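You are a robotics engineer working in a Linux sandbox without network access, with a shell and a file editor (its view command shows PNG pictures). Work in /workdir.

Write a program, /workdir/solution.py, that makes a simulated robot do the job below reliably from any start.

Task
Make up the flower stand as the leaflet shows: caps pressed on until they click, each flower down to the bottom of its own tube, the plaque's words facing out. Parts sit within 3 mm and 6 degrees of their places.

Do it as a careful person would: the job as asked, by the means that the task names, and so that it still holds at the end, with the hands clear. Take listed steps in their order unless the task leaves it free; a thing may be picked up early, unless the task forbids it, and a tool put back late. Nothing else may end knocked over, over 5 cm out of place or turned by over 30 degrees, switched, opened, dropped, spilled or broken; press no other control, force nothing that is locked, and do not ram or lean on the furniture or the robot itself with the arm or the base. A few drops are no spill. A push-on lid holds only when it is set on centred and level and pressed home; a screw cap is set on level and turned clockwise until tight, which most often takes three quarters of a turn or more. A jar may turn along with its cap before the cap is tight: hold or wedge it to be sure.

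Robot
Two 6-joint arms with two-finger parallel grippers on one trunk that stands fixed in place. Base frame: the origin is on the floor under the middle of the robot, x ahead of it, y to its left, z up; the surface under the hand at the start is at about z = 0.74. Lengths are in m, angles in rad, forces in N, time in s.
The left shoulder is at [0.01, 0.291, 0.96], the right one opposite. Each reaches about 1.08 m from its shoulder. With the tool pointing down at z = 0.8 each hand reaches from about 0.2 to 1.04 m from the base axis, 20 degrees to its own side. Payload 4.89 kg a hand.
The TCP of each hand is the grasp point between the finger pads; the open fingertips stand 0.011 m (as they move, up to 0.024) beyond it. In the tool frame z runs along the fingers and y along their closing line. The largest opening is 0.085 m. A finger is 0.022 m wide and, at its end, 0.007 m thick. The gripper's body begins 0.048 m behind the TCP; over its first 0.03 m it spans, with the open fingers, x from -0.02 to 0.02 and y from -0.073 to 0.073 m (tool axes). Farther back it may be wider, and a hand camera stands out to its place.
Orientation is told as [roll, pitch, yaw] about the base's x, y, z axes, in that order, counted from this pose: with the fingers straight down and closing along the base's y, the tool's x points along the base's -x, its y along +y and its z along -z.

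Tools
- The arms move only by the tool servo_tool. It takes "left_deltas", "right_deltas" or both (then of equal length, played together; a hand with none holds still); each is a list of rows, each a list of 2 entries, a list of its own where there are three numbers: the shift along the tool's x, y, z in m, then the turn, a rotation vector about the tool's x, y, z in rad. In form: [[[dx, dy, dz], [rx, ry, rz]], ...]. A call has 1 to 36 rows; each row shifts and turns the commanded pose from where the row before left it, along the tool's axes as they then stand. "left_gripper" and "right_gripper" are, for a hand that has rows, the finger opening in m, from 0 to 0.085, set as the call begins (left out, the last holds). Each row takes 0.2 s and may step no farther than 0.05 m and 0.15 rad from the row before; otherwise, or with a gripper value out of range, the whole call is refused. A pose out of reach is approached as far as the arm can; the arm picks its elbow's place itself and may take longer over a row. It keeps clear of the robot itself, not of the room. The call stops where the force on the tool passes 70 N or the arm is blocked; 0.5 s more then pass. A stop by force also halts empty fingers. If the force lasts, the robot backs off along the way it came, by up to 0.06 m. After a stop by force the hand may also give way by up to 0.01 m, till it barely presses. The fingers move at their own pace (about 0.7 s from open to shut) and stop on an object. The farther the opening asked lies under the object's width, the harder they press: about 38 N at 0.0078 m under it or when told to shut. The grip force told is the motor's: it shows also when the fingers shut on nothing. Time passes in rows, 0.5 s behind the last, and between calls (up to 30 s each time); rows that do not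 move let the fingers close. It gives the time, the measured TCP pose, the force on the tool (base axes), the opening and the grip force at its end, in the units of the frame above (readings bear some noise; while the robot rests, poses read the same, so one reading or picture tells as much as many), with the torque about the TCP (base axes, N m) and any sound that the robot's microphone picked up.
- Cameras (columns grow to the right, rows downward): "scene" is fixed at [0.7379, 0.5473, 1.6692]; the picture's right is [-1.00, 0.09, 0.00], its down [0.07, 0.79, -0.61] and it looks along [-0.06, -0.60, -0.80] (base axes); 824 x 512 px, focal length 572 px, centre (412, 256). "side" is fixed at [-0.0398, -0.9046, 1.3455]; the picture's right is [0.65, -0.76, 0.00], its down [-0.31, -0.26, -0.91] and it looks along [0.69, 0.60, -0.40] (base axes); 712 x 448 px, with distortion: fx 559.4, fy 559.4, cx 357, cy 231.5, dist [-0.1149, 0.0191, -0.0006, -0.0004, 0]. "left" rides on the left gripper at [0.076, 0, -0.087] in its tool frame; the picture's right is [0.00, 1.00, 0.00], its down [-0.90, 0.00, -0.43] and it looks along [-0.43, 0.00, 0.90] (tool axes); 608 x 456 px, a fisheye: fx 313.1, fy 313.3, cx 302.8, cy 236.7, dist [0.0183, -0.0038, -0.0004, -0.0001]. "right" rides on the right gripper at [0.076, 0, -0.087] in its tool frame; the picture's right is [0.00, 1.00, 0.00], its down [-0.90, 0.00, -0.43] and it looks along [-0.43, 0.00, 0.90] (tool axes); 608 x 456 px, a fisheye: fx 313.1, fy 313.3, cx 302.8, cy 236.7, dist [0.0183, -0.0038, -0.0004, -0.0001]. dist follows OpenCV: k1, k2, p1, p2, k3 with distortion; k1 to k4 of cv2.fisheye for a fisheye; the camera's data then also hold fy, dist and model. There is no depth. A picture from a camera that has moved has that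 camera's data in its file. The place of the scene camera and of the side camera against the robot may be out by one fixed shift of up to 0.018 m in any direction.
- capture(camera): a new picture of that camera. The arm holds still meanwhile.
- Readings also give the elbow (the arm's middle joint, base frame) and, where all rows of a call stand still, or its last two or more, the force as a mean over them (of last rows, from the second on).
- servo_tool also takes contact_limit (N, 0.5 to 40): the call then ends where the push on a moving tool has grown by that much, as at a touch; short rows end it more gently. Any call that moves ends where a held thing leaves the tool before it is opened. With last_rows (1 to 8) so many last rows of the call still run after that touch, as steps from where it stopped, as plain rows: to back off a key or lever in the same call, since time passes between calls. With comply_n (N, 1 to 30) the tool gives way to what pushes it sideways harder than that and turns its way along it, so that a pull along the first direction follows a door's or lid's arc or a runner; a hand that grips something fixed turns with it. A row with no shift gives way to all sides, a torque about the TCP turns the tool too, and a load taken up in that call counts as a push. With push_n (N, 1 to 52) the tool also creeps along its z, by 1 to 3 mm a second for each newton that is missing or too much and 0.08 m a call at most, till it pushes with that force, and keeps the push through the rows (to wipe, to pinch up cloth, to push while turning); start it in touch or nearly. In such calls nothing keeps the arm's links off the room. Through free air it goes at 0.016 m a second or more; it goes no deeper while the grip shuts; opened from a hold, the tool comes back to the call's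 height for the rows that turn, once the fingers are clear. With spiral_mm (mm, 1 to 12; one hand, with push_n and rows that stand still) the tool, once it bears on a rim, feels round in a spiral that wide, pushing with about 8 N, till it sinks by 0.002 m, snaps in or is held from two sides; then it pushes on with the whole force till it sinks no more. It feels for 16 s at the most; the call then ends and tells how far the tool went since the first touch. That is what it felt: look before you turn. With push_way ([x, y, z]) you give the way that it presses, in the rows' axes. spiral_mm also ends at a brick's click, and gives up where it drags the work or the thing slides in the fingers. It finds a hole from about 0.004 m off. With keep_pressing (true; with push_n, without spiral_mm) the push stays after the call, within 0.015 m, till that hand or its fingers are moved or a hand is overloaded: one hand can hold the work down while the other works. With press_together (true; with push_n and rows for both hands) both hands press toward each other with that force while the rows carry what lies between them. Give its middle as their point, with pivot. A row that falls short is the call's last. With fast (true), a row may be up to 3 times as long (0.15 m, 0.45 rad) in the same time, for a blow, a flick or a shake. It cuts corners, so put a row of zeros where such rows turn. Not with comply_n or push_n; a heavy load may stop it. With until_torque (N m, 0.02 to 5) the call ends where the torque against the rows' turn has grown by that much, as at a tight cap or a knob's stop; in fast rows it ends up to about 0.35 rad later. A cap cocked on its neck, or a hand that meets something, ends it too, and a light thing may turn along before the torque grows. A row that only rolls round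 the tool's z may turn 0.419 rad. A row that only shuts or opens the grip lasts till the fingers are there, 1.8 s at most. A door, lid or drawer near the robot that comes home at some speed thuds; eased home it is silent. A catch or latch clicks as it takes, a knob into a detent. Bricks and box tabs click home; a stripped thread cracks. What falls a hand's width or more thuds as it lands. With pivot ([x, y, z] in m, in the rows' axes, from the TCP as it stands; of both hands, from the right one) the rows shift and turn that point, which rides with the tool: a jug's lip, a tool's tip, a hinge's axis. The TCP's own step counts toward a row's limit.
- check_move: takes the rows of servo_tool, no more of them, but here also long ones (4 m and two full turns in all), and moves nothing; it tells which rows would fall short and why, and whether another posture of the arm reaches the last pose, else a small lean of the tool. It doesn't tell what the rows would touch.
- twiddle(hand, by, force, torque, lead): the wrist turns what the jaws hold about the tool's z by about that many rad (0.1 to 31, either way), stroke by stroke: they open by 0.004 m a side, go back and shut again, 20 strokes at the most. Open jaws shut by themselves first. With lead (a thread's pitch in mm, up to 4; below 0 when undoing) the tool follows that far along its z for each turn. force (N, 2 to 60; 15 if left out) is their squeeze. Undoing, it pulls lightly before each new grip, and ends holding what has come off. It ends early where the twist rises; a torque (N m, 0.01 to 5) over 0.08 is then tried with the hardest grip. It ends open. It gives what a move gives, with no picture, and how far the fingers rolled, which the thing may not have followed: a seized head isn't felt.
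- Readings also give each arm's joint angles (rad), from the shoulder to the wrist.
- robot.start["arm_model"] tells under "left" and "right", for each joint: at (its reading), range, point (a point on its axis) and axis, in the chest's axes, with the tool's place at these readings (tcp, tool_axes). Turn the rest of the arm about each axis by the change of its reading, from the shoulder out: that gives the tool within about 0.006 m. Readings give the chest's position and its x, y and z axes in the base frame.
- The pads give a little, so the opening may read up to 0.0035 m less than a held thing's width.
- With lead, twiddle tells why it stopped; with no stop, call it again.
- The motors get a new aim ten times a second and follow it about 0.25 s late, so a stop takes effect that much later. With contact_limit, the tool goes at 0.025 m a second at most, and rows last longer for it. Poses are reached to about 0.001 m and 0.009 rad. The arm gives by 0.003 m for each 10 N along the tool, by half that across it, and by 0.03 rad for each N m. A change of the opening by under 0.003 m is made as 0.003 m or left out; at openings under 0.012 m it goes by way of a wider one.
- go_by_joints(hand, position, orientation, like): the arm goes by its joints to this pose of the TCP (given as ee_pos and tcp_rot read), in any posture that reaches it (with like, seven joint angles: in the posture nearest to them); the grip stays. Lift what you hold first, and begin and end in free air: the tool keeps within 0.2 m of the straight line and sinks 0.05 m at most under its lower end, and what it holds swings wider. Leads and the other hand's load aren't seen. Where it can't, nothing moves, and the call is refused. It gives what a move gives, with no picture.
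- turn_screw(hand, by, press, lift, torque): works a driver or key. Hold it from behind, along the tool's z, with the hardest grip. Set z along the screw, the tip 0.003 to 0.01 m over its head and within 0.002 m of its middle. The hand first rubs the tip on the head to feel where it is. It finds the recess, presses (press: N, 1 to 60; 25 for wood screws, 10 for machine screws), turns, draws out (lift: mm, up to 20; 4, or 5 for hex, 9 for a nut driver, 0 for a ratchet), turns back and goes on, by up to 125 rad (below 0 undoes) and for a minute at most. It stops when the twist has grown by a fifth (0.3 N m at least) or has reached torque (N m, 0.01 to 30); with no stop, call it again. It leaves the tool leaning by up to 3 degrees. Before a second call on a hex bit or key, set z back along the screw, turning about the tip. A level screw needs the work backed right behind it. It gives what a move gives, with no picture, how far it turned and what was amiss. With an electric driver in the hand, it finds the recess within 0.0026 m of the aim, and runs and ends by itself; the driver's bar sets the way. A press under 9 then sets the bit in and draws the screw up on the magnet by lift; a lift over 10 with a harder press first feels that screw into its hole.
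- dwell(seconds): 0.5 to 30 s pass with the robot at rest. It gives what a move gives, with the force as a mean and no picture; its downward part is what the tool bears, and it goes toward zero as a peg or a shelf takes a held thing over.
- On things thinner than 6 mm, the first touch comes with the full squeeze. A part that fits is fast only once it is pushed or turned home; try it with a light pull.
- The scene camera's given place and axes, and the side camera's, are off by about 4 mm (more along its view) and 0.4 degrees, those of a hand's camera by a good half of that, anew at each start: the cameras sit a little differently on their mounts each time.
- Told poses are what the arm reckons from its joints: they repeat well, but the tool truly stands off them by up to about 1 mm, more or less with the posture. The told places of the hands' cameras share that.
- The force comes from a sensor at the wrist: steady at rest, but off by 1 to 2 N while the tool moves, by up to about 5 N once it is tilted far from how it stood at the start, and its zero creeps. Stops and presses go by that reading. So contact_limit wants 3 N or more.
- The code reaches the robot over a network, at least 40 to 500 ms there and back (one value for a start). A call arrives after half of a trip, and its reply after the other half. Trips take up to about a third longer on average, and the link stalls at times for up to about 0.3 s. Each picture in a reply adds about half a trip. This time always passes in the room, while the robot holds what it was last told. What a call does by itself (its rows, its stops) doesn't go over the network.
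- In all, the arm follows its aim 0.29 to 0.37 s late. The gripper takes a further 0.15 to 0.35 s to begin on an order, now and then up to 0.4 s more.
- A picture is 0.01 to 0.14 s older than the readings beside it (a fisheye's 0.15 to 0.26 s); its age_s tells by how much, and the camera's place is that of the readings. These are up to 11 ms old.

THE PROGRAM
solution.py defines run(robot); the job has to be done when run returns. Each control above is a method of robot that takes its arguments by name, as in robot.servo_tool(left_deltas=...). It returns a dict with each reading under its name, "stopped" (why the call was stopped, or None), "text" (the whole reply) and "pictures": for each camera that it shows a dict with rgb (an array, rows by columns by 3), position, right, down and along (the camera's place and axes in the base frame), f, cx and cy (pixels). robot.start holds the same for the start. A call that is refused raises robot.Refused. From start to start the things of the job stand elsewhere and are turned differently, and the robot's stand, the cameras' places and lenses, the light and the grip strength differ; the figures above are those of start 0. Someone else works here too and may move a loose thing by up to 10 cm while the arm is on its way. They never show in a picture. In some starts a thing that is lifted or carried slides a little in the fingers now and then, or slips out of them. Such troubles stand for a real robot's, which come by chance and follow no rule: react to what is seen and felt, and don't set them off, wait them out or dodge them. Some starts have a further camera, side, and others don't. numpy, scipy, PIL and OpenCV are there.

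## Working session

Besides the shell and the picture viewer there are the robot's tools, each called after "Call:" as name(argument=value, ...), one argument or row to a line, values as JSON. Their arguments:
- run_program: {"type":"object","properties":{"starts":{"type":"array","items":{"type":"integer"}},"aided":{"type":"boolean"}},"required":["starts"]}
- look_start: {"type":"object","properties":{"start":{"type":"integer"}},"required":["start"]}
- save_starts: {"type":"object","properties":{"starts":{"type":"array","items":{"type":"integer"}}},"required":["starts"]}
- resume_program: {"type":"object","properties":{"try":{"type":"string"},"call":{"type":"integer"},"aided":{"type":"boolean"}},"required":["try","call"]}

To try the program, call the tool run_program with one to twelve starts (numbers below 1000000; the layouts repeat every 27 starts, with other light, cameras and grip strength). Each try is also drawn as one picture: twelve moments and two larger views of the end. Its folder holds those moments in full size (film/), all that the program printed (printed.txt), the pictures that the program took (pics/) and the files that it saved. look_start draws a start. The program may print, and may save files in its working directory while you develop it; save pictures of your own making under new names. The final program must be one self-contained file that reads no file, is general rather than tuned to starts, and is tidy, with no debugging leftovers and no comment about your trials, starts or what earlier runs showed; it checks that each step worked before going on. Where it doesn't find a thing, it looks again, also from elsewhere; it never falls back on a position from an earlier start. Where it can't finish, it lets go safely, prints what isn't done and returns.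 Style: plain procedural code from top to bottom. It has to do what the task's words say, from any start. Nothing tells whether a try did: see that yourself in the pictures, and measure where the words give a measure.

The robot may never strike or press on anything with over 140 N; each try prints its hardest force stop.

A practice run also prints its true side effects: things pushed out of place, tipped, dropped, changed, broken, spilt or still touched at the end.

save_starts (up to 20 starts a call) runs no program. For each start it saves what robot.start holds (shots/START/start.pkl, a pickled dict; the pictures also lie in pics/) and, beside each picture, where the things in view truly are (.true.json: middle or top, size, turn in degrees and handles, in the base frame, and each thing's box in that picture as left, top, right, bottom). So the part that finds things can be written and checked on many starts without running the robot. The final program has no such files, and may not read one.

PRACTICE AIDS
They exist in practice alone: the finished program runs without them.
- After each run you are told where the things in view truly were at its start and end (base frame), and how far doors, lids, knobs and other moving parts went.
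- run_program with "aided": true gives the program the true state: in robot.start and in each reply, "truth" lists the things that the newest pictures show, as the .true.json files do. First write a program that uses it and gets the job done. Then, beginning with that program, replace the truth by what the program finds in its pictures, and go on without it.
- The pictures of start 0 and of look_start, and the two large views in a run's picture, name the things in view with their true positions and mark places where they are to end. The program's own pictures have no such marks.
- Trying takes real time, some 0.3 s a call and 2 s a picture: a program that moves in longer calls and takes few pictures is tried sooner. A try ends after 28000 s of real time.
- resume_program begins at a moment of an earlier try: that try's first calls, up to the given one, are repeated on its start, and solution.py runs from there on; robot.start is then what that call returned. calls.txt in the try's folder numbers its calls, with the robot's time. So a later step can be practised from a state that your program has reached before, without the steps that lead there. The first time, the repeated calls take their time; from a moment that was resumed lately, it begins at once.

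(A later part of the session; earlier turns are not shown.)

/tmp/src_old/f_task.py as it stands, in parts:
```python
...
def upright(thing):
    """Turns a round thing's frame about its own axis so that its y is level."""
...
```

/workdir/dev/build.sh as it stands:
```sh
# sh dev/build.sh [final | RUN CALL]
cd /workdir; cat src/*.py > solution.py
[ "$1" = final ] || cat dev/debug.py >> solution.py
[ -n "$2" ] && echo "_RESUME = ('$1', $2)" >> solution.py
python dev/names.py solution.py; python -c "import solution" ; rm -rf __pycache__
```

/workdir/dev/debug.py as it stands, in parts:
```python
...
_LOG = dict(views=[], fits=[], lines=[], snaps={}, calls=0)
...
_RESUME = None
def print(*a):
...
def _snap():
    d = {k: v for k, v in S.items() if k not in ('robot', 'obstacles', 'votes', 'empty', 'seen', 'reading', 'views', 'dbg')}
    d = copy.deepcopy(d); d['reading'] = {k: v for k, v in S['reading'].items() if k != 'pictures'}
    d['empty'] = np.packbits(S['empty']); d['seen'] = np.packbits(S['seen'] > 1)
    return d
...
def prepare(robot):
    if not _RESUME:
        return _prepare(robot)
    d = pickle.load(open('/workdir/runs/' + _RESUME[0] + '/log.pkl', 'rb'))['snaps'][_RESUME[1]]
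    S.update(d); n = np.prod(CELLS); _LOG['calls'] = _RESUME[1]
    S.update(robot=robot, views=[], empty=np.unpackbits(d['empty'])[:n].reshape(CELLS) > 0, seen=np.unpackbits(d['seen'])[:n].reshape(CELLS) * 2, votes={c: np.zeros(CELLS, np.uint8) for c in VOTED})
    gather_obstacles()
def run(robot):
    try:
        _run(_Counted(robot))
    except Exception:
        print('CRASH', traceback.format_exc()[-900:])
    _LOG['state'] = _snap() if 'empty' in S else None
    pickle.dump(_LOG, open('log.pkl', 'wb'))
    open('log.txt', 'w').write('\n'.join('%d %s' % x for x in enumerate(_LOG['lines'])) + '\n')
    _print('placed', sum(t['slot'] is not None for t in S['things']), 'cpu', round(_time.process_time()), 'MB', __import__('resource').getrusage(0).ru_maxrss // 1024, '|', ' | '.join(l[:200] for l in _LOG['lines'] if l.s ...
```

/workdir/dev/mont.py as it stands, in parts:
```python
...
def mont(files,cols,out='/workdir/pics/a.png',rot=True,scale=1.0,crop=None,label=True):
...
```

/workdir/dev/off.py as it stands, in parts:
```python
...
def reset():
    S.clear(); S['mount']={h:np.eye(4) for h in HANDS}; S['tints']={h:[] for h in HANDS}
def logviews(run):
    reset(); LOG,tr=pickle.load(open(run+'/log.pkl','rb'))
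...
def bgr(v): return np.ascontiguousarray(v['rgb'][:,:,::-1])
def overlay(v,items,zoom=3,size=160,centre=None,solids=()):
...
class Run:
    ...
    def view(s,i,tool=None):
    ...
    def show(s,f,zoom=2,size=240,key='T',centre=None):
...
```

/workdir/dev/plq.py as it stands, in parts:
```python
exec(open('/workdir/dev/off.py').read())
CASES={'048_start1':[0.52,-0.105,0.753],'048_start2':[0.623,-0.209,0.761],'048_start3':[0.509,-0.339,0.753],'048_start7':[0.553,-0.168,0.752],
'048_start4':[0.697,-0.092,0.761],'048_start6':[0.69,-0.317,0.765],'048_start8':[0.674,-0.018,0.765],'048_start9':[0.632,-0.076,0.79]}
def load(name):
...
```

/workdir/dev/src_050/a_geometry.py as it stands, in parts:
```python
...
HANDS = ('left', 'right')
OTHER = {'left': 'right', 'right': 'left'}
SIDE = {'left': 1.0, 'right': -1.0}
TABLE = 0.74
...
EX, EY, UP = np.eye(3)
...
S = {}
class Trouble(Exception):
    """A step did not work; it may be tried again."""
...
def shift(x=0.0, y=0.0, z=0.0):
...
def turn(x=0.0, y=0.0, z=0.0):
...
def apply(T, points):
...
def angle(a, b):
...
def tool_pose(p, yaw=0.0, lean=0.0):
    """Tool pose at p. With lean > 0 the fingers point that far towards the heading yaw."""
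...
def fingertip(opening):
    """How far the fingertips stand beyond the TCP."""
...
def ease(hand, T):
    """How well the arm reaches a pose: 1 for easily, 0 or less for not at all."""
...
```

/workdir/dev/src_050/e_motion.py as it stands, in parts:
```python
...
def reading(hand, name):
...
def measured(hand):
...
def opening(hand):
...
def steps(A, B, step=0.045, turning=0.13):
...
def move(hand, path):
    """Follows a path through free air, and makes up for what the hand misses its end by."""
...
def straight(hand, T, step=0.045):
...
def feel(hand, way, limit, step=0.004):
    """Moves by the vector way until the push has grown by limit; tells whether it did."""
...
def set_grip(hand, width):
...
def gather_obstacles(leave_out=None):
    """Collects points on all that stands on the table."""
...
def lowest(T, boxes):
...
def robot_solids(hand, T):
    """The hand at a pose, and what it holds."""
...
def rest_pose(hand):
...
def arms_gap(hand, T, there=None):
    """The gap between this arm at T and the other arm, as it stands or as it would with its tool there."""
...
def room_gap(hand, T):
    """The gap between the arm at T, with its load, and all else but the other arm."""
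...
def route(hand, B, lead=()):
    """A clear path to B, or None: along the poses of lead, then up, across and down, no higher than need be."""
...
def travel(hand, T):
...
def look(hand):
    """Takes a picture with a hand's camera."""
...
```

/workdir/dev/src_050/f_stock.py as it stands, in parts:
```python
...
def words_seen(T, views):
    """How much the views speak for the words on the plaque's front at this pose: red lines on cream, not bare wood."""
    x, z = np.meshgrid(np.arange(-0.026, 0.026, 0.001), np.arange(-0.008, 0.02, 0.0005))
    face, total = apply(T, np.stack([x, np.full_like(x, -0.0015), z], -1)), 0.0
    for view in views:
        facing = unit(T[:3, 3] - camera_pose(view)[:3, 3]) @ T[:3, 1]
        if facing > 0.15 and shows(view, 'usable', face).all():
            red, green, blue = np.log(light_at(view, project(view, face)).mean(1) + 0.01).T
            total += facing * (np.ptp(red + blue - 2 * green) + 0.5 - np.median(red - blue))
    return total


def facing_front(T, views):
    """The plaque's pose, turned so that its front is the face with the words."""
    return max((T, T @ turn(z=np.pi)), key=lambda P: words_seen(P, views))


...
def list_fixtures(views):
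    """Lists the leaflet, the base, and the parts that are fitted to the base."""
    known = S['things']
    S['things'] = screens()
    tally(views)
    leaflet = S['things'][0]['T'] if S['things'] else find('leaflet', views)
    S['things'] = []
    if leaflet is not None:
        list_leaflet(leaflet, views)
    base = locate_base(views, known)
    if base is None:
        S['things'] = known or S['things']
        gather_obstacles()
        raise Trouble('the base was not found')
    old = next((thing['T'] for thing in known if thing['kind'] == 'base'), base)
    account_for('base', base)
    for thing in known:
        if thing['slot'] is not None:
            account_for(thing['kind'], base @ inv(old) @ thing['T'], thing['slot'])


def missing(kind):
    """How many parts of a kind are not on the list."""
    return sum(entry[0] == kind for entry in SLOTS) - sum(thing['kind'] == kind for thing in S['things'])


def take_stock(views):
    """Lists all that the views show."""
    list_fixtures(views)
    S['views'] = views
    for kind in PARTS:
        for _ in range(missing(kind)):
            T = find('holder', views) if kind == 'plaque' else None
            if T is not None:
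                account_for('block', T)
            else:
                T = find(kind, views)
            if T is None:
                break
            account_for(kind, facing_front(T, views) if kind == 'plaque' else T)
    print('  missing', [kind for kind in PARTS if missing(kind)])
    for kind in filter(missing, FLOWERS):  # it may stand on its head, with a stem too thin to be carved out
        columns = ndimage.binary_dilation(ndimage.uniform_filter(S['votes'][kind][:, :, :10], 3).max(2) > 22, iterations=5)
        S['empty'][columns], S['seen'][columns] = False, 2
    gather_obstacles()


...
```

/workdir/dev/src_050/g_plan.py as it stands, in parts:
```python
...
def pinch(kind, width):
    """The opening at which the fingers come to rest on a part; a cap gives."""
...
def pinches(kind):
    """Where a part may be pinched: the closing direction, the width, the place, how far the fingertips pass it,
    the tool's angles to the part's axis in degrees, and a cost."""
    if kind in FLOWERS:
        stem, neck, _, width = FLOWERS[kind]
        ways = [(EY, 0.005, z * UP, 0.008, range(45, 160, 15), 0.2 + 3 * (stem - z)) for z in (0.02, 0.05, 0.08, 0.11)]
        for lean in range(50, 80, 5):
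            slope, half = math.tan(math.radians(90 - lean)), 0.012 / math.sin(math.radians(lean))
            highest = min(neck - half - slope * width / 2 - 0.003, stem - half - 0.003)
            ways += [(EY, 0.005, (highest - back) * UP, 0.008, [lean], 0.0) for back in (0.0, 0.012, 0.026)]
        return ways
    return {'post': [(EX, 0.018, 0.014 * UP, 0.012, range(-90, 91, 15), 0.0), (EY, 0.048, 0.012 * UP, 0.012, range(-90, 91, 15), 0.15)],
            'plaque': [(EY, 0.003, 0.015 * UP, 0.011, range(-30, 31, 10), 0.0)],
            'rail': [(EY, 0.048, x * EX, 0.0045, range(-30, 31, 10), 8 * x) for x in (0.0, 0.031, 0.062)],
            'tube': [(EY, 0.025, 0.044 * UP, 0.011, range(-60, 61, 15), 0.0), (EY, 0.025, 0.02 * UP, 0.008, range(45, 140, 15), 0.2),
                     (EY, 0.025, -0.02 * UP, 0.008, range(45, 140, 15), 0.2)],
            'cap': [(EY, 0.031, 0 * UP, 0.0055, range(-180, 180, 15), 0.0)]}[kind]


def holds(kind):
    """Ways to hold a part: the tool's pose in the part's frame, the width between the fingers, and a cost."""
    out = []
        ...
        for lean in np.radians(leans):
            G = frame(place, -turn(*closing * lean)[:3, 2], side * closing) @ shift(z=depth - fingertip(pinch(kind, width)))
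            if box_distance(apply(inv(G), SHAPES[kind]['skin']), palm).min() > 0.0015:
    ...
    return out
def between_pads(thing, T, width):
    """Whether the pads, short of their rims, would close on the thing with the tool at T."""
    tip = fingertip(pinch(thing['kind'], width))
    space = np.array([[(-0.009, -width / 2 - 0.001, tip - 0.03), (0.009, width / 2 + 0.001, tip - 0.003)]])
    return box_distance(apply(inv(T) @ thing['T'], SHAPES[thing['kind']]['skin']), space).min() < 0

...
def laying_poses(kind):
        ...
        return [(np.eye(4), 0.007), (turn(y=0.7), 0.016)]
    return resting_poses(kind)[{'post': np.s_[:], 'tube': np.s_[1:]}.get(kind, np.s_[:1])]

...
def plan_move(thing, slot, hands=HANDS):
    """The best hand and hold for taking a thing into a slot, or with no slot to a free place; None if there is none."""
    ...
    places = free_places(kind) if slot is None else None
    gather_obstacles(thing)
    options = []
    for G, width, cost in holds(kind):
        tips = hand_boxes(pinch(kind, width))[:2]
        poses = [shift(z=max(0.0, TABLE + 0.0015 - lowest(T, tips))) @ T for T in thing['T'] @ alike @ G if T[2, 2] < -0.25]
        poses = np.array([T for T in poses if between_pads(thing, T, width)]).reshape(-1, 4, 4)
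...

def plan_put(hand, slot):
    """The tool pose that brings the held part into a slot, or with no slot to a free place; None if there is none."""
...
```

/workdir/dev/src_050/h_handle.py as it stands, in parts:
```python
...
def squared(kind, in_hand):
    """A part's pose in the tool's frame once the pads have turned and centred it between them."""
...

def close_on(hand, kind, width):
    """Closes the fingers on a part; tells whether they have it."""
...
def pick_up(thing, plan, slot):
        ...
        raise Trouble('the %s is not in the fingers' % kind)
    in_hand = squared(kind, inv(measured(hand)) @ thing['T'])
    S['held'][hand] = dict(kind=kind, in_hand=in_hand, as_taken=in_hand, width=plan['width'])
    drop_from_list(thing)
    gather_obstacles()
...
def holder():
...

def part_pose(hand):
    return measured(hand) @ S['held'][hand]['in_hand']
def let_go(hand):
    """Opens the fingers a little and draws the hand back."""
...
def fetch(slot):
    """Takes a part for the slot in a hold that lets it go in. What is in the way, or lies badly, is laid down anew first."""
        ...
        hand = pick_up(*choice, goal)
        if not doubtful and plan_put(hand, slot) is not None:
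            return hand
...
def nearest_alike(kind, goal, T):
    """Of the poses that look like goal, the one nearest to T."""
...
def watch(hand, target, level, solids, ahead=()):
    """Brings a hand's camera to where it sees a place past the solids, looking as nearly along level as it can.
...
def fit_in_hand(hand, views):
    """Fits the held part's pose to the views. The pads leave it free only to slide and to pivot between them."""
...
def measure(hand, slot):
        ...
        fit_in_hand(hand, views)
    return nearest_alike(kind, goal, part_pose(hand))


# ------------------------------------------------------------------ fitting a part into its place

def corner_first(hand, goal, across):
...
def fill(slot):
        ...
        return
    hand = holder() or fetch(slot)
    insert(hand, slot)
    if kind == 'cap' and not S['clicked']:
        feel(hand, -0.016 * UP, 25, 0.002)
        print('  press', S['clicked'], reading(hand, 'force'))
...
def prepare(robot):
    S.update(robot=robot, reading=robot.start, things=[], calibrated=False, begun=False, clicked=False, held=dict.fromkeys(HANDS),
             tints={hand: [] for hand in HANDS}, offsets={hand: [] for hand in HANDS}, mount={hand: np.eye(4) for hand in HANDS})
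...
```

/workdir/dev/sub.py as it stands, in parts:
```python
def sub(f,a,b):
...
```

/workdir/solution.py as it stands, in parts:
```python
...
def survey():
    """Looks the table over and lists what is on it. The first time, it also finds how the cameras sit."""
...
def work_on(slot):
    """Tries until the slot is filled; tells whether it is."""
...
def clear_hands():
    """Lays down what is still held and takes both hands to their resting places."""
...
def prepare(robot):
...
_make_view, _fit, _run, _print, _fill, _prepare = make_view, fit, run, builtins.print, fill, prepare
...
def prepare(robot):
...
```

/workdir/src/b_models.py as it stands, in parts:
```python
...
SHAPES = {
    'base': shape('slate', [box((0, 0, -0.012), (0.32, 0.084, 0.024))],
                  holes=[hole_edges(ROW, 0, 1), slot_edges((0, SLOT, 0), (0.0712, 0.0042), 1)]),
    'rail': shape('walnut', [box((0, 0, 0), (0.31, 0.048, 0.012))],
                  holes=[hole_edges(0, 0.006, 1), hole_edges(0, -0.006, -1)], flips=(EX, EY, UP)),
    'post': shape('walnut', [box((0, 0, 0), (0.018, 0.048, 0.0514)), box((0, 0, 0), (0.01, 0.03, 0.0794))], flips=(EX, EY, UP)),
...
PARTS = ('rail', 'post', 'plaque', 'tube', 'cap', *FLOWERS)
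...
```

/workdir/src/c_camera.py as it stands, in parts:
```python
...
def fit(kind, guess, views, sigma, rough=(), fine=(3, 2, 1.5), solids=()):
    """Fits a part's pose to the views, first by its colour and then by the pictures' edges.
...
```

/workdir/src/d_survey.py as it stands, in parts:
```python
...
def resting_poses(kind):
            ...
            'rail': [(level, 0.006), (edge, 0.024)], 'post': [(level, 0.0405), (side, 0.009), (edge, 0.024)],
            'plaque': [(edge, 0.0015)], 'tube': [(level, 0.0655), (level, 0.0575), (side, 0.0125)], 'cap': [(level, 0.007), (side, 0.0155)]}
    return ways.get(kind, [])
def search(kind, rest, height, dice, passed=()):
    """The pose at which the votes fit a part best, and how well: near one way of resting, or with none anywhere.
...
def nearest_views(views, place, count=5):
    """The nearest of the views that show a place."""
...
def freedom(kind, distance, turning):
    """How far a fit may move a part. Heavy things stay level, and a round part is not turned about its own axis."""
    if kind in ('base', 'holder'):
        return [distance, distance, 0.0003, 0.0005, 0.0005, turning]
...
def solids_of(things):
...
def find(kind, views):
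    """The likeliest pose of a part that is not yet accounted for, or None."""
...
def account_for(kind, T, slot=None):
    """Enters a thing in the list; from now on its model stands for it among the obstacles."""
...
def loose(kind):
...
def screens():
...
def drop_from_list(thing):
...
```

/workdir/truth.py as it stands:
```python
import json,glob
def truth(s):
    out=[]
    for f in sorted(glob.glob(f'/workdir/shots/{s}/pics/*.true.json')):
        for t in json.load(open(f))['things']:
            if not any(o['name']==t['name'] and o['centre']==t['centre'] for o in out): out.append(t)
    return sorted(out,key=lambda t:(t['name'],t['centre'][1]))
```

```bash
cd /workdir && cat > /tmp/p3.py <<'E'
exec(open('/workdir/dev/plq.py').read())
import sys
ims=[]
for name,c in CASES.items():
    R,V0,V=load(name); c=np.array(c); S['reading']=R.log['moves'][0]['r']
    known=list(S['things']); blk=loose('block')[0]
    list_fixtures(V0); account_for('block',blk['T'])
    account_for('plaque',blk['T']); before={k:ndimage.maximum_filter(S['votes'][k],3) for k in('warm','ink')}
    list_fixtures(V); account_for('block',blk['T'])
    for k in before: S['votes'][k]-=np.minimum(S['votes'][k],before[k])
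    dice=np.random.default_rng(0); print(name); allf=[]
    for kind in ('plaque','words'):
        passed=[]
        for _ in range(2):
            t=time.time(); score,T=search(kind,None,None,dice,passed)
            if T is None: break
            passed.append(T); mid=SHAPES[kind]['boxes'][0].mean(0); near=nearest_views(V,apply(T,mid))
            if not near: continue
            G=[T@shift(*mid)@turn(x=r)@turn(y=s)@shift(*-mid) for r in np.arange(12)*np.pi/6 for s in ((0,np.pi) if kind=='words' else (0,np.pi/2))]
            G=[g for g in G if g[2,1]*(1 if kind=='plaque' else -1)>-0.3]
            F=sorted([fit('plaque',g,near,freedom('plaque',0.005,0.2),(10,5) if kind=='plaque' else (),(8,5,3,2,1.5),solids_of(loose('leaflet'))) for g in G],key=lambda f:-f[1])
            P=F[0][0]; allf.append((F[0][1],P,near))
            print('   ',kind,round(float(score),2),len(near),[round(f[1],2) for f in F[:6]],((P[:3,3]-c)*1000).round(1),'n',P[:3,1].round(2),'x',P[:3,0].round(2),round(time.time()-t,1))
    s,P,near=max(allf,key=lambda a:a[0])
    ims+=[overlay(v,[('plaque',P)],2,130,c) for v in (near*4)[:4]]
mont(ims,8)
E
python /tmp/p3.py 2>&1 | grep -v "base found"
```

```text
048_start1
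    plaque 0.43 5 [np.float64(0.81), np.float64(0.79), np.float64(0.79), np.float64(0.79), np.float64(0.52), np.float64(0.51)] [-1.2 -0.5  2.3] n [ 0.01 -0.02  1.  ] x [ 0.9   0.43 -0.  ] 1.3
    plaque 0.42 5 [np.float64(0.81), np.float64(0.8), np.float64(0.8), np.float64(0.5), np.float64(0.43), np.float64(0.4)] [-1.1 -0.5  2.1] n [ 0.   -0.01  1.  ] x [0.9  0.43 0.  ] 1.3
048_start2
    plaque 0.17 5 [np.float64(0.48), np.float64(0.47), np.float64(0.46), np.float64(0.43), np.float64(0.41), np.float64(0.41)] [ 10.  545.   25.8] n [0.29 0.09 0.95] x [ 0.06  0.99 -0.12] 1.2
    plaque 0.05 2 [np.float64(0.52), np.float64(0.48), np.float64(0.47), np.float64(0.46), np.float64(0.45), np.float64(0.42)] [361.6 816.4  48.1] n [-0.64  0.45  0.62] x [ 0.22  0.88 -0.42] 0.7
    words 0.59 5 [np.float64(0.83), np.float64(0.83), np.float64(0.82), np.float64(0.54), np.float64(0.53), np.float64(0.48)] [-1.  -0.3  1.5] n [-0.03 -0.02 -1.  ] x [-1.   -0.07  0.03] 0.9
    words 0.26 3 [np.float64(0.29), np.float64(0.26), np.float64(0.25), np.float64(0.24), np.float64(0.23), np.float64(0.2)] [  4.  -94.4 130.1] n [ 0.12 -0.8  -0.58] x [ 0.29  0.59 -0.76] 0.8
048_start3
    plaque 0.5 5 [np.float64(0.8), np.float64(0.8), np.float64(0.8), np.float64(0.79), np.float64(0.73), np.float64(0.5)] [0.5 0.5 0. ] n [-0.45  0.06  0.89] x [-0.17 -0.99 -0.01] 1.3
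    plaque 0.46 5 [np.float64(0.37), np.float64(0.33), np.float64(0.31), np.float64(0.3), np.float64(0.3), np.float64(0.3)] [10.2  2.8 28. ] n [ 0.97 -0.15 -0.2 ] x [ 0.11  0.98 -0.18] 1.8
    words 0.24 5 [np.float64(0.4), np.float64(0.38), np.float64(0.37), np.float64(0.35), np.float64(0.33), np.float64(0.33)] [-138.5   33.5    2.2] n [ 0.95 -0.3  -0.01] x [0.3  0.95 0.08] 1.1
    words 0.2 5 [np.float64(0.26), np.float64(0.23), np.float64(0.22), np.float64(0.21), np.float64(0.18), np.float64(0.17)] [357.9 445.9  29.3] n [-0.87  0.37 -0.32] x [-0.18 -0.85 -0.5 ] 0.9
048_start7
    plaque 0.51 5 [np.float64(0.87), np.float64(0.87), np.float64(0.86), np.float64(0.86), np.float64(0.86), np.float64(0.85)] [-0.6  0.   0.5] n [ 0.39 -0.05 -0.92] x [0.27 0.96 0.06] 1.6
    plaque 0.49 5 [np.float64(0.87), np.float64(0.87), np.float64(0.86), np.float64(0.86), np.float64(0.55), np.float64(0.55)] [-0.6  0.   0.5] n [-0.38  0.05  0.92] x [-0.27 -0.96 -0.06] 1.3
048_start4
    plaque 0.5 5 [np.float64(0.91), np.float64(0.91), np.float64(0.91), np.float64(0.9), np.float64(0.9), np.float64(0.9)] [-0.4  0.1  0.2] n [-0.22 -0.02  0.98] x [ 0.33 -0.94  0.06] 1.4
    plaque 0.5 5 [np.float64(0.91), np.float64(0.91), np.float64(0.91), np.float64(0.91), np.float64(0.9), np.float64(0.9)] [-0.4  0.3  0.6] n [ 0.25  0.03 -0.97] x [ 0.33 -0.94  0.06] 1.4
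    words 0.07 4 [np.float64(0.45), np.float64(0.45), np.float64(0.44), np.float64(0.44), np.float64(0.43), np.float64(0.43)] [216.5 138.5 124.8] n [-0.86  0.42 -0.28] x [-0.5  -0.63  0.6 ] 1.0
048_start6
    plaque 0.16 5 [np.float64(0.41), np.float64(0.41), np.float64(0.32), np.float64(0.31), np.float64(0.31), np.float64(0.3)] [  5.2 -85.1  19.2] n [0.93 0.37 0.01] x [-0.38  0.93  0.03] 1.7
    words 0.63 5 [np.float64(0.84), np.float64(0.84), np.float64(0.84), np.float64(0.56), np.float64(0.42), np.float64(0.4)] [-0.9  0.2 -0.2] n [-0.05  0.06 -1.  ] x [ 0.47 -0.88 -0.07] 1.0
048_start8
    plaque 0.23 5 [np.float64(0.58), np.float64(0.52), np.float64(0.5), np.float64(0.41), np.float64(0.41), np.float64(0.41)] [   3.  -268.2    5.5] n [0.43 0.16 0.89] x [ 0.12 -0.99  0.12] 1.3
    plaque 0.16 5 [np.float64(0.39), np.float64(0.35), np.float64(0.35), np.float64(0.34), np.float64(0.28), np.float64(0.28)] [ 74.9 314.9  16.7] n [0.   0.79 0.61] x [ 1.    0.01 -0.01] 1.5
    words 0.68 5 [np.float64(0.88), np.float64(0.86), np.float64(0.86), np.float64(0.83), np.float64(0.46), np.float64(0.41)] [-0.8 -0.8  1.2] n [-0.06  0.02 -1.  ] x [-0.45 -0.89  0.01] 1.2
048_start9
    plaque 0.26 5 [np.float64(0.49), np.float64(0.49), np.float64(0.48), np.float64(0.48), np.float64(0.47), np.float64(0.47)] [  -2.2 -290.2  -10.7] n [0.77 0.23 0.59] x [ 0.63 -0.42 -0.66] 1.1
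    plaque 0.13 5 [np.float64(0.9), np.float64(0.9), np.float64(0.72), np.float64(0.61), np.float64(0.61), np.float64(0.54)] [-0.1 -0.1 -0.2] n [-0.99  0.11  0.  ] x [ 0.11  0.99 -0.  ] 1.2
```

```bash
cd /workdir && cat > /tmp/e2.py <<'E'
exec(open('/workdir/dev/sub.py').read())
sub('f_stock.py', "np.arange(-0.008, 0.02, 0.0005))", "np.arange(-0.002, 0.02, 0.0005))")
sub('f_stock.py', '''    """The plaque's pose, turned so that its front is the face with the words."""
    return max((T, T @ turn(z=np.pi)), key=lambda P: words_seen(P, views))
''', '''    """The plaque's pose, turned so that the words are on the upper half of its front. One that stands is taken to be upright."""
    poses = [T @ turn(*np.pi * axis) for axis in (0 * UP, UP, EX, EY)]
    return max((P for P in poses if P[2, 2] > -0.97), key=lambda P: words_seen(P, views))
''')
sub('f_stock.py', '''            account_for(thing['kind'], base @ inv(old) @ thing['T'], thing['slot'])
''', '''            account_for(thing['kind'], base @ inv(old) @ thing['T'], thing['slot'])
        elif thing['kind'] == 'block' and (near := nearest_views(views, thing['T'][:3, 3])):
            T, support = fit('block', thing['T'], near, freedom('block', 0.003, 0.03), (), (6, 4, 2, 1.5))
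            print('  block', round(support, 2))
            if support > 0.5:
                account_for('block', T)
''')
sub('f_stock.py', '''"""Lists the leaflet, the base, and the parts that are fitted to the base."""''', '''"""Lists the leaflet, the base, the parts that are fitted to the base, and the plaque's holder if it is still in its place."""''')
sub('f_stock.py', '''def take_stock(views):''', '''def find_fallen_plaque(views):
    """The pose of a plaque that is out of its holder, or None. It shows by its words, or as bare wood where there was none."""
    for colour, votes in S['scenery'].items():
        S['votes'][colour] -= np.minimum(S['votes'][colour], votes)
    dice, best, passed = np.random.default_rng(0), (0.62, None), {'words': [], 'plaque': []}
    for kind, spin, rough in [('words', np.pi, ()), ('plaque', np.pi / 2, (10, 5))] * 3:
        middle, T = SHAPES[kind]['boxes'][0].mean(0), search(kind, None, None, dice, passed[kind])[1]
        if T is None or best[0] > 0.75:
            continue
        passed[kind].append(T)
        near = nearest_views(views, apply(T, middle))
        for roll, yaw in itertools.product(np.arange(12) * np.pi / 6, (0, spin)) if len(near) > 1 else ():
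            guess = T @ shift(*middle) @ turn(x=roll) @ turn(y=yaw) @ shift(*-middle)
            P, support = fit('plaque', guess, near, freedom('plaque', 0.005, 0.2), rough, (8, 5, 3, 2, 1.5), solids_of(screens()))
            best = max(best, (support, P), key=lambda item: item[0])
    print('  fallen', round(best[0], 2))
    return best[1]


def list_plaque(views):
    """Lists the plaque and its holder. While the plaque is in it, notes where else its colours show."""
    T = None if loose('block') else find('holder', views)
    if T is not None:
        account_for('block', T)
    for block in loose('block'):
        near = nearest_views(views, block['T'][:3, 3])
        T, support = fit('plaque', block['T'], near, freedom('plaque', 0.001, 0.01), (), (3, 2, 1.5), solids_of([block])) if near else (None, 0)
        print('  in holder', round(support, 2))
        if support > 0.47:
            account_for('plaque', facing_front(T, views))
            S['scenery'] = {colour: ndimage.maximum_filter(S['votes'][colour], 3) for colour in ('warm', 'ink')}
            return
    T = find_fallen_plaque(views)
    if T is not None:
        account_for('plaque', facing_front(T, views))


def take_stock(views):''')
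sub('f_stock.py', '''    for kind in PARTS:
        for _ in range(missing(kind)):
            T = find('holder', views) if kind == 'plaque' else None
            if T is not None:
                account_for('block', T)
            else:
                T = find(kind, views)
            if T is None:
                break
            account_for(kind, facing_front(T, views) if kind == 'plaque' else T)
''', '''    for kind in filter(missing, PARTS):
        if kind == 'plaque':
            list_plaque(views)
            continue
        while missing(kind) and (T := find(kind, views)) is not None:
            account_for(kind, T)
''')
sub('d_survey.py', "if kind in ('base', 'holder'):", "if kind in ('base', 'holder', 'block'):")
sub('d_survey.py', "'plaque': [(edge, 0.0015)], ", "'plaque': [(edge, 0.0015), (inv(edge), 0.0015)],\n            ")
sub('h_handle.py', "things=[], calibrated=False,", "things=[], scenery={}, calibrated=False,")
sub('/workdir/dev/debug.py', "'views', 'dbg')}", "'views', 'dbg', 'scenery')}")
sub('/workdir/dev/debug.py', "    S.update(robot=robot, views=[],", "    S['scenery'] = pickle.load(open('/workdir/runs/' + _RESUME[0] + '/log.pkl', 'rb')).get('scenery', {})\n    S.update(robot=robot, views=[],")
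sub('/workdir/dev/debug.py', "    pickle.dump(_LOG,", "    _LOG['scenery'] = S.get('scenery', {})\n    pickle.dump(_LOG,")
sub('/workdir/dev/off.py', "S['tints']={h:[] for h in HANDS}\n", "S['tints']={h:[] for h in HANDS}; S['scenery']={}\n")
E
python /tmp/e2.py; cat > /tmp/p4.py <<'E'
exec(open('/workdir/dev/plq.py').read())
import sys
for name,c in CASES.items():
    R,V0,V=load(name); c=np.array(c); S['reading']=R.log['moves'][0]['r']; print(name)
    list_fixtures(V0); list_plaque(V0); P=loose('plaque')[0]['T']
    print('   first',[round(float(words_seen(P@turn(*np.pi*a),V0)),2) for a in (0*UP,UP,EX,EY)])
    list_fixtures(V); list_plaque(V); P=loose('plaque')[0]['T']
    print('   ',((P[:3,3]-c)*1000).round(1),'n',P[:3,1].round(2),'z',P[:3,2].round(2),[round(float(words_seen(P@turn(*np.pi*a),V)),2) for a in (0*UP,UP,EX,EY)])
E
python /tmp/p4.py 2>&1 | grep -v "base found"
```

```text
048_start1
  block 0.86
  in holder 0.69
   first [0.58, -0.07, -0.05, 0.49]
  block 0.96
  in holder 0.26
  fallen 0.81
    [-1.2 -0.5  2.3] n [ 0.01 -0.02  1.  ] z [ 0.43 -0.9  -0.02] [0.0, -1.6, -1.34, 0.0]
048_start2
  block 0.83
  in holder 0.87
   first [1.29, 0.0, 0.0, 0.95]
  block 0.7
  in holder 0.29
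  fallen 0.83
    [-1.  -0.3  1.6] n [-0.03 -0.02 -1.  ] z [ 0.07 -1.    0.02] [3.44, 0.0, 0.0, 3.12]
048_start3
  block 0.92
  in holder 0.78
   first [0.53, 0.0, 0.0, 0.43]
  block 0.64
  in holder 0.26
  fallen 0.8
    [0.5 0.5 0. ] n [-0.45  0.06  0.89] z [-0.88  0.16 -0.45] [0.0, -0.93, -1.04, 0.0]
048_start7
  block 0.91
  in holder 0.75
   first [0.9, 0.0, 0.0, 0.69]
  block 0.82
  in holder 0.2
  fallen 0.88
    [-0.6 -0.   0.5] n [-0.39  0.05  0.92] z [-0.88  0.27 -0.39] [0.0, -0.95, -1.09, 0.0]
048_start4
  block 0.92
  in holder 0.81
   first [0.67, 0.0, -0.08, 0.63]
  block 0.91
  in holder 0.39
  fallen 0.91
    [-0.4  0.1  0.2] n [-0.22 -0.02  0.98] z [-0.92 -0.34 -0.22] [0.0, -1.53, -1.86, 0.0]
048_start6
  block 0.91
  in holder 0.76
   first [0.57, -0.14, -0.18, 0.58]
  block 0.77
  in holder 0.24
  fallen 0.85
    [-0.9  0.2 -0.3] n [-0.05  0.06 -1.  ] z [ 0.88  0.47 -0.01] [3.92, 0.0, 0.0, 3.01]
048_start8
  block 0.89
  in holder 0.75
   first [0.34, -0.07, -0.05, 0.29]
  block 0.87
  in holder 0.26
  fallen 0.89
    [-0.8 -0.8  1.4] n [-0.07  0.03 -1.  ] z [ 0.89 -0.45 -0.07] [4.71, 0.0, 0.0, 3.47]
048_start9
  block 0.94
  in holder 0.69
   first [0.54, -0.11, -0.1, 0.34]
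  block 0.86
  in holder 0.24
  fallen 0.9
    [-0.1 -0.1 -0.2] n [ 0.99 -0.11 -0.  ] z [ 0. -0.  1.] [0.94, 0.0, 0.0, 0.86]
```

```bash
cd /workdir && cat > /tmp/e3.py <<'E'
exec(open('/workdir/dev/sub.py').read())
sub('g_plan.py', """            'plaque': [(EY, 0.003, 0.015 * UP, 0.011, range(-30, 31, 10), 0.0)],
""", """            'plaque': [(EY, 0.003, 0.015 * UP, 0.011, range(-30, 31, 10), 0.0)]
            + [(closing, width, 0 * UP, depth, leans, cost - 50 * depth)
               for closing, width, leans, cost in ((EX, 0.07, (-90, 90), 1.0), (UP, 0.052, (0, 180), 2.0)) for depth in (0.0025, 0.007)],
""")
sub('g_plan.py', "-turn(*closing * lean)[:3, 2], side * closing)", "-apply(turn(*closing * lean), EY if closing[2] else UP), side * closing)")
sub('g_plan.py', """    tip = fingertip(pinch(thing['kind'], width))
    space = np.array([[(-0.009, -width / 2 - 0.001, tip - 0.03), (0.009, width / 2 + 0.001, tip - 0.003)]])
""", """    tip = fingertip(pinch(thing['kind'], width)) - (0.0015 if thing['kind'] == 'plaque' else 0.003)
    space = np.array([[(-0.009, -width / 2 - 0.001, tip - 0.027), (0.009, width / 2 + 0.001, tip)]])
""")
sub('g_plan.py', """        poses = [shift(z=max(0.0, TABLE + 0.0015 - lowest(T, tips))) @ T""", """        poses = [shift(z=max(0.0, floor - lowest(T, tips))) @ T""")
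sub('g_plan.py', """    gather_obstacles(thing)
    options = []
    for G, width, cost in holds(kind):""", """    gather_obstacles(thing)
    options, floor = [], TABLE + (-0.0005 if kind == 'plaque' else 0.0015)
    for G, width, cost in holds(kind):""")
sub('g_plan.py', "{'post': np.s_[:], 'tube': np.s_[1:]}", "{'post': np.s_[:], 'plaque': np.s_[:], 'tube': np.s_[1:]}")
sub('g_plan.py', '''def plan_put(hand, slot):''', '''def plan_hand_over(hand):
    """Where a hand is to offer the plaque, low over the open table with its top edge up, and the other hand's hold on it."""
    other, in_hand, options = OTHER[hand], S['held'][hand]['in_hand'], []
    grips = [G for G, _, _ in holds('plaque') if G[2, 2] < -0.999]
    for x, y, z, heading, roll in itertools.product((0.45, 0.55, 0.65), np.arange(-0.2, 0.21, 0.1), (0.86, 0.92, 1.0), (0.3, 0.7, 1.1), (0, np.pi)):
        T = tool_pose((x, y, z), -SIDE[hand] * heading, 1.1) @ turn(z=roll)
        for G in grips if (T @ in_hand)[2, 2] > 0 else ():
            comfort = min(ease(hand, T), ease(other, T @ in_hand @ G), ease(other, T @ in_hand @ G @ shift(z=-0.1)))
            if comfort > 0.2:
                options.append((z - min(S['obstacles'].query((x, y, TABLE))[0], 0.1) - 0.05 * comfort, T, G))
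    for _, T, G in sorted(options, key=lambda option: option[0]):
        take = T @ in_hand @ G
        if room_gap(hand, T) > 0.018 and room_gap(other, take) > 0.018 and arms_gap(other, take @ shift(z=-0.1), T) > 0.002:
            return T, G
    raise Trouble('no room to pass the plaque over')


def plan_put(hand, slot):''')
sub('h_handle.py', """    in_hand = squared(kind, inv(measured(hand)) @ thing['T'])
    S['held'][hand] = dict(kind=kind, in_hand=in_hand, as_taken=in_hand, width=plan['width'])
""", """    note_hold(hand, kind, thing['T'], plan['width'])
""")
sub('h_handle.py', '''def close_on(hand''', '''def note_hold(hand, kind, T, width):
    """Notes that a hand has closed on the part at T."""
    in_hand = squared(kind, inv(measured(hand)) @ T)
    S['held'][hand] = dict(kind=kind, in_hand=in_hand, as_taken=in_hand, width=width)


def close_on(hand''')
sub('h_handle.py', "if not doubtful and plan_put(hand, slot) is not None:", "if by_its_ends(hand) or not doubtful and plan_put(hand, slot) is not None:")
sub('h_handle.py', '''def part_pose(hand):''', '''def by_its_ends(hand):
    """Whether a hand holds the plaque by its ends."""
    return S['held'][hand]['width'] > 0.06


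def part_pose(hand):''')
sub('h_handle.py', '''# ------------------------------------------------------------------ fitting a part into its place
''', '''def hand_over(hand):
    """Passes the plaque, held by its ends, to the other hand, which reads it and takes it by its top. Gives that hand."""
    other, held = OTHER[hand], S['held'][hand]
    travel(hand, plan_hand_over(hand)[0])
    watch(other, part_pose(hand)[:3, 3], part_pose(hand)[:3, 1], robot_solids(hand, measured(hand))[:1])
    views = [look(hand), look(other)]
    fit_in_hand(hand, views)
    print('  words', [round(float(words_seen(part_pose(hand) @ turn(*np.pi * axis), views)), 2) for axis in (0 * UP, UP, EX, EY)])
    held['in_hand'] = held['as_taken'] = inv(measured(hand)) @ facing_front(part_pose(hand), views)
    set_grip(other, 0.03)
    offer, grip = plan_hand_over(hand)
    print('  offer', offer[:3, 3].round(3), offer[:3, 2].round(2), offer[:3, 0].round(2))
    travel(hand, offer)
    take = part_pose(hand) @ grip
    path = route(other, take @ shift(z=-0.1))
    if path is None:
        raise Trouble('no clear way for the %s hand' % other)
    set_grip(other, 0.03)
    move(other, path + steps(take @ shift(z=-0.1), take @ shift(z=-0.035), 0.02))
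    if feel(other, 0.035 * take[:3, 2], 4, 0.005) or not close_on(other, 'plaque', 0.003):
        set_grip(other, 0.03)
        straight(other, take @ shift(z=-0.1), 0.02)
        raise Trouble('the plaque was not passed over')
    print('  passed', round(opening(other) * 1000, 1), reading(hand, 'force'), reading(other, 'force'))
    note_hold(other, 'plaque', part_pose(hand), 0.003)
    let_go(hand)
    straight(hand, S['aim'][hand] @ shift(z=-0.04))
    return other


# ------------------------------------------------------------------ fitting a part into its place
''')
sub('h_handle.py', """    hand = holder() or fetch(slot)
""", """    hand = holder() or fetch(slot)
    if by_its_ends(hand):
        hand = hand_over(hand)
""")
sub('h_handle.py', """    return nearest_alike(kind, goal, part_pose(hand))


def hand_over""", """    return nearest_alike(kind, goal, part_pose(hand))


def hand_over""")
E
python /tmp/e3.py; cat > /tmp/p5.py <<'E'
exec(open('/workdir/dev/plq.py').read())
class Rob:
    Refused=Exception
    def check_move(s,**k): return dict(text='')
for name,c in CASES.items():
    R,V0,V=load(name); c=np.array(c); S['reading']=R.log['moves'][0]['r']; print(name); S['robot']=Rob()
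    S['aim']={h:rest_pose(h) for h in HANDS}
    take_stock(V0); R.log['scenery']=S['scenery']; pickle.dump(R.log,open(R.run+'/log.pkl','wb'))
    take_stock(V); th=loose('plaque')[0]
    t=time.time(); p=plan_move(th,2) or plan_move(th,None)
    if not p: print('   NO PLAN'); continue
    h=p['hand']; ih=squared('plaque',inv(p['pick'])@th['T'])
    print('   ',h,round(p['cost'],2),p['width'],p['opening'],'lean',round(np.degrees(angle(p['pick'][:3,2],-UP))),'in hand',ih[:3,3].round(4)*1e3,round(time.time()-t,1))
    if p['width']>0.06:
        drop_from_list(th); gather_obstacles()
        S['reading']=dict(S['reading'],**{h+'_gripper_width':0.07,OTHER[h]+'_gripper_width':0.03})
        for F in (np.eye(4),turn(y=np.pi)):
            S['held'][h]=dict(kind='plaque',in_hand=ih@F,width=0.07)
            T,G=plan_hand_over(h); take=T@ih@F@G
            print('      ',T[:3,3],T[:3,2],T[:3,0],round(ease(h,T),2),round(ease(OTHER[h],take),2),round(arms_gap(OTHER[h],take,T),3),round(time.time()-t,1))
E
python /tmp/p5.py 2>&1 | grep -v "base found\|block\|missing\|in holder"
```

```text
048_start1
  fallen 0.81
    left 1.2 0.07 0.085 lean 1 in hand [ 0.   0.  13.9] 0.4
       [ 0.55 -0.2   0.86] [ 0.4  -0.79 -0.45] [-0.21  0.4  -0.89] 0.9 1.0 -0.006 0.5
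       [0.65 0.   0.86] [ 0.4  -0.79 -0.45] [ 0.21 -0.4   0.89] 1.0 1.0 -0.006 0.6
048_start2
  fallen 0.83
    right 1.36 0.07 0.085 lean 2 in hand [ 0.  -0.  13.9] 0.3
       [0.55 0.   0.86] [ 0.4   0.79 -0.45] [0.21 0.4  0.89] 1.0 1.0 -0.006 0.4
       [0.55 0.1  0.86] [ 0.68  0.57 -0.45] [-0.35 -0.29 -0.89] 1.0 1.0 -0.006 0.5
048_start3
  fallen 0.8
    right 1.71 0.07 0.085 lean 27 in hand [-0.  -0.  13.9] 0.3
       [0.45 0.1  0.86] [ 0.4   0.79 -0.45] [0.21 0.4  0.89] 0.45 0.87 -0.006 0.4
       [0.45 0.1  0.86] [ 0.4   0.79 -0.45] [-0.21 -0.4  -0.89] 1.0 1.0 -0.006 0.5
048_start7
  fallen 0.88
    right 1.12 0.07 0.085 lean 23 in hand [ 0.   0.  13.9] 0.3
       [ 0.65 -0.1   0.86] [ 0.4   0.79 -0.45] [0.21 0.4  0.89] 0.98 1.0 -0.006 0.4
       [ 0.65 -0.1   0.86] [ 0.4   0.79 -0.45] [-0.21 -0.4  -0.89] 0.98 1.0 -0.006 0.5
048_start4
  fallen 0.91
    right 1.21 0.07 0.085 lean 13 in hand [-0.  -0.  13.9] 0.4
       [0.45 0.   0.86] [ 0.4   0.79 -0.45] [0.21 0.4  0.89] 0.64 1.0 -0.006 0.5
       [0.45 0.1  0.86] [ 0.4   0.79 -0.45] [-0.21 -0.4  -0.89] 1.0 1.0 -0.006 0.5
048_start6
  fallen 0.85
    right 1.18 0.07 0.085 lean 4 in hand [-0.   0.  13.9] 0.3
       [0.45 0.1  0.86] [ 0.4   0.79 -0.45] [-0.21 -0.4  -0.89] 1.0 1.0 -0.006 0.4
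       [0.45 0.1  0.86] [ 0.4   0.79 -0.45] [0.21 0.4  0.89] 0.45 1.0 -0.006 0.5
048_start8
  fallen 0.89
    left 1.12 0.07 0.085 lean 4 in hand [ 0.   0.  13.9] 0.3
       [0.45 0.1  0.86] [ 0.85 -0.26 -0.45] [-0.43  0.13 -0.89] 0.27 1.0 -0.006 0.4
       [0.45 0.   0.86] [ 0.4  -0.79 -0.45] [ 0.21 -0.4   0.89] 0.64 1.0 -0.006 0.5
048_start9
  fallen 0.9
    left 0.04 0.003 0.027 lean 0 in hand [ 0.   0.  28.4] 0.1
```

```bash
cd /workdir && grep DROPPED runs/048_start*/log.txt; cat > dev/exp24.py <<'E'


def _run(robot):
    prepare(robot)
    S['tried'], S['blind'] = [], []
    S['things'] = S['things']
    survey()
    work_on(2)
    clear_hands()
    _print('\n'.join(' '.join(l.split())[:140] for l in _LOG['lines'] if not l.startswith('  base')))
E
sh dev/build.sh 048_start7 $(grep DROPPED runs/048_start7/log.txt | awk '{print $4}'); cat dev/exp24.py >> solution.py; tail -15 solution.py | head -5
```

```text
runs/048_start1/log.txt:9 DROPPED 0.6 62 [ 0.585 -0.149  0.932]
runs/048_start2/log.txt:9 DROPPED 0.3 62 [ 0.602 -0.139  0.939]
runs/048_start3/log.txt:9 DROPPED 0.0 61 [ 0.551 -0.34   0.851]
runs/048_start4/log.txt:9 DROPPED 0.6 61 [ 0.732 -0.105  0.925]
runs/048_start6/log.txt:9 DROPPED 0.3 63 [ 0.664 -0.316  0.89 ]
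runs/048_start7/log.txt:9 DROPPED 0.0 62 [ 0.6   -0.172  0.85 ]
runs/048_start8/log.txt:9 DROPPED 1.0 61 [ 0.66  -0.018  0.891]
runs/048_start9/log.txt:9 DROPPED 1.0 62 [ 0.631 -0.075  0.892]
    _LOG['scenery'] = S.get('scenery', {})
    pickle.dump(_LOG, open('log.pkl', 'wb'))
    open('log.txt', 'w').write('\n'.join('%d %s' % x for x in enumerate(_LOG['lines'])) + '\n')
    _print('placed', sum(t['slot'] is not None for t in S['things']), 'cpu', round(_time.process_time()), 'MB', __import__('resource').getrusage(0).ru_maxrss // 1024, '|', ' | '.join(l[:200] for l in _LOG['lines'] if l.startswith(('TROUBLE', 'CRASH', 'Not ', 'no click')))[:700])
_RESUME = ('048_start7', 62)
```

Call:
resume_program(
  try="048_start7",
  call=62,
)

```text
start 7: the program ran to its end; ended at 274 s after 83 calls; force stops 0; side effects: none; picture: runs/051_start7/film.png
truly, at the start (base frame, m): slate stand base middle [0.61, 0.094, 0.752], turned -83.0 degrees; stand post middle [0.494, 0.479, 0.78], turned -100.0 degrees; stand post middle [0.557, 0.404, 0.78], turned -168.0 degrees; top rail middle [0.477, -0.022, 0.746], turned -84.0 degrees; water tube middle [0.752, 0.497, 0.805], turned -99.0 degrees; short rose middle [0.462, -0.219, 0.752], turned 43.0 degrees; water tube middle [0.742, 0.438, 0.805], turned -99.0 degrees; short daisy middle [0.748, -0.464, 0.754], turned -99.0 degrees; water tube middle [0.733, 0.379, 0.805], turned -99.0 degrees; short gerbera middle [0.867, -0.22, 0.755], turned -121.0 degrees; water tube middle [0.723, 0.32, 0.805], turned -99.0 degrees; short carnation middle [0.726, 0.06, 0.755], turned 0.0 degrees; gift plaque middle [0.598, -0.172, 0.772], turned -95.0 degrees; tube cap middle [0.479, 0.324, 0.747], turned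 37.0 degrees; tube cap middle [0.478, 0.408, 0.747], turned -71.0 degrees; tube cap middle [0.852, 0.483, 0.747], turned -156.0 degrees
truly, at the end (base frame, m): slate stand base middle [0.61, 0.094, 0.752], turned -83.0 degrees; stand post middle [0.494, 0.479, 0.78], turned -100.0 degrees; stand post middle [0.557, 0.404, 0.78], turned -168.0 degrees; top rail middle [0.477, -0.022, 0.746], turned -84.0 degrees; water tube middle [0.752, 0.497, 0.805], turned -99.0 degrees; short rose middle [0.462, -0.219, 0.752], turned 43.0 degrees; water tube middle [0.742, 0.438, 0.805], turned -99.0 degrees; short daisy middle [0.748, -0.464, 0.754], turned -99.0 degrees; water tube middle [0.733, 0.379, 0.805], turned -99.0 degrees; short gerbera middle [0.867, -0.22, 0.755], turned -121.0 degrees; water tube middle [0.723, 0.32, 0.805], turned -99.0 degrees; short carnation middle [0.726, 0.06, 0.755], turned 0.0 degrees; gift plaque middle [0.58, 0.091, 0.774], turned -83.0 degrees; tube cap middle [0.479, 0.324, 0.747], turned 37.0 degrees; tube cap middle [0.478, 0.408, 0.747], turned -71.0 degrees; tube cap middle [0.852, 0.483, 0.747], turned -156.0 degrees
block 0.83
in holder 0.23
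fallen 0.89
missing []
FILL 2 plaque call 83 t 139
look plaque [(0.67)] [ 1.4 59.4]
plan right 1.14 [ 0.549 -0.168 0.765] 19 0.085 [0. 0. 1.]
there 81 0.71
grip 69.9 31.5
measure 0.94 [ 0.6 0.3 -0.5] [-6. 0.7 -0.9]
words [0.0, 0.06, -0.01, 0.14]
offer [ 0.65 -0.1 0.86] [ 0.4 0.79 -0.45] [0.21 0.4 0.89]
passed 3.2 [1.7, -0.2, -0.9] [-3.0, -1.6, 1.6]
put 0 0
measure 0.92 [ 0.6 -0.2 0.8] [ 1.6 -2.8 -1.1]
measure 0.93 [0.4 0. 0.7] [-0.5 -0.3 0.4]
lower True 1.3 [-0.8, -0.2, 0.6] 2.9
seated [(0.73), (0.62), (0.63)] [ 0.3 -0.2 0.7] 0.6
short 3.9 5 [-0.5, 0.3, 0.0]
placed 1 cpu 32 MB 315 |
```

```bash
cd /workdir && cat > /tmp/p6.py <<'E'
exec(open('/workdir/dev/off.py').read())
R=Run('051_start7')
L=R.log['lines']; k=[i for i,l in enumerate(L) if 'words' in l][0]
ids=[i for i,v in enumerate(R.log['views']) if v['line']>=k-1]
ims=[bgr(R.view(i)) for i in ids[:2]+ids[-4:]]
mont(ims,3)
E
python /tmp/p6.py
```

```text
(no output)
```

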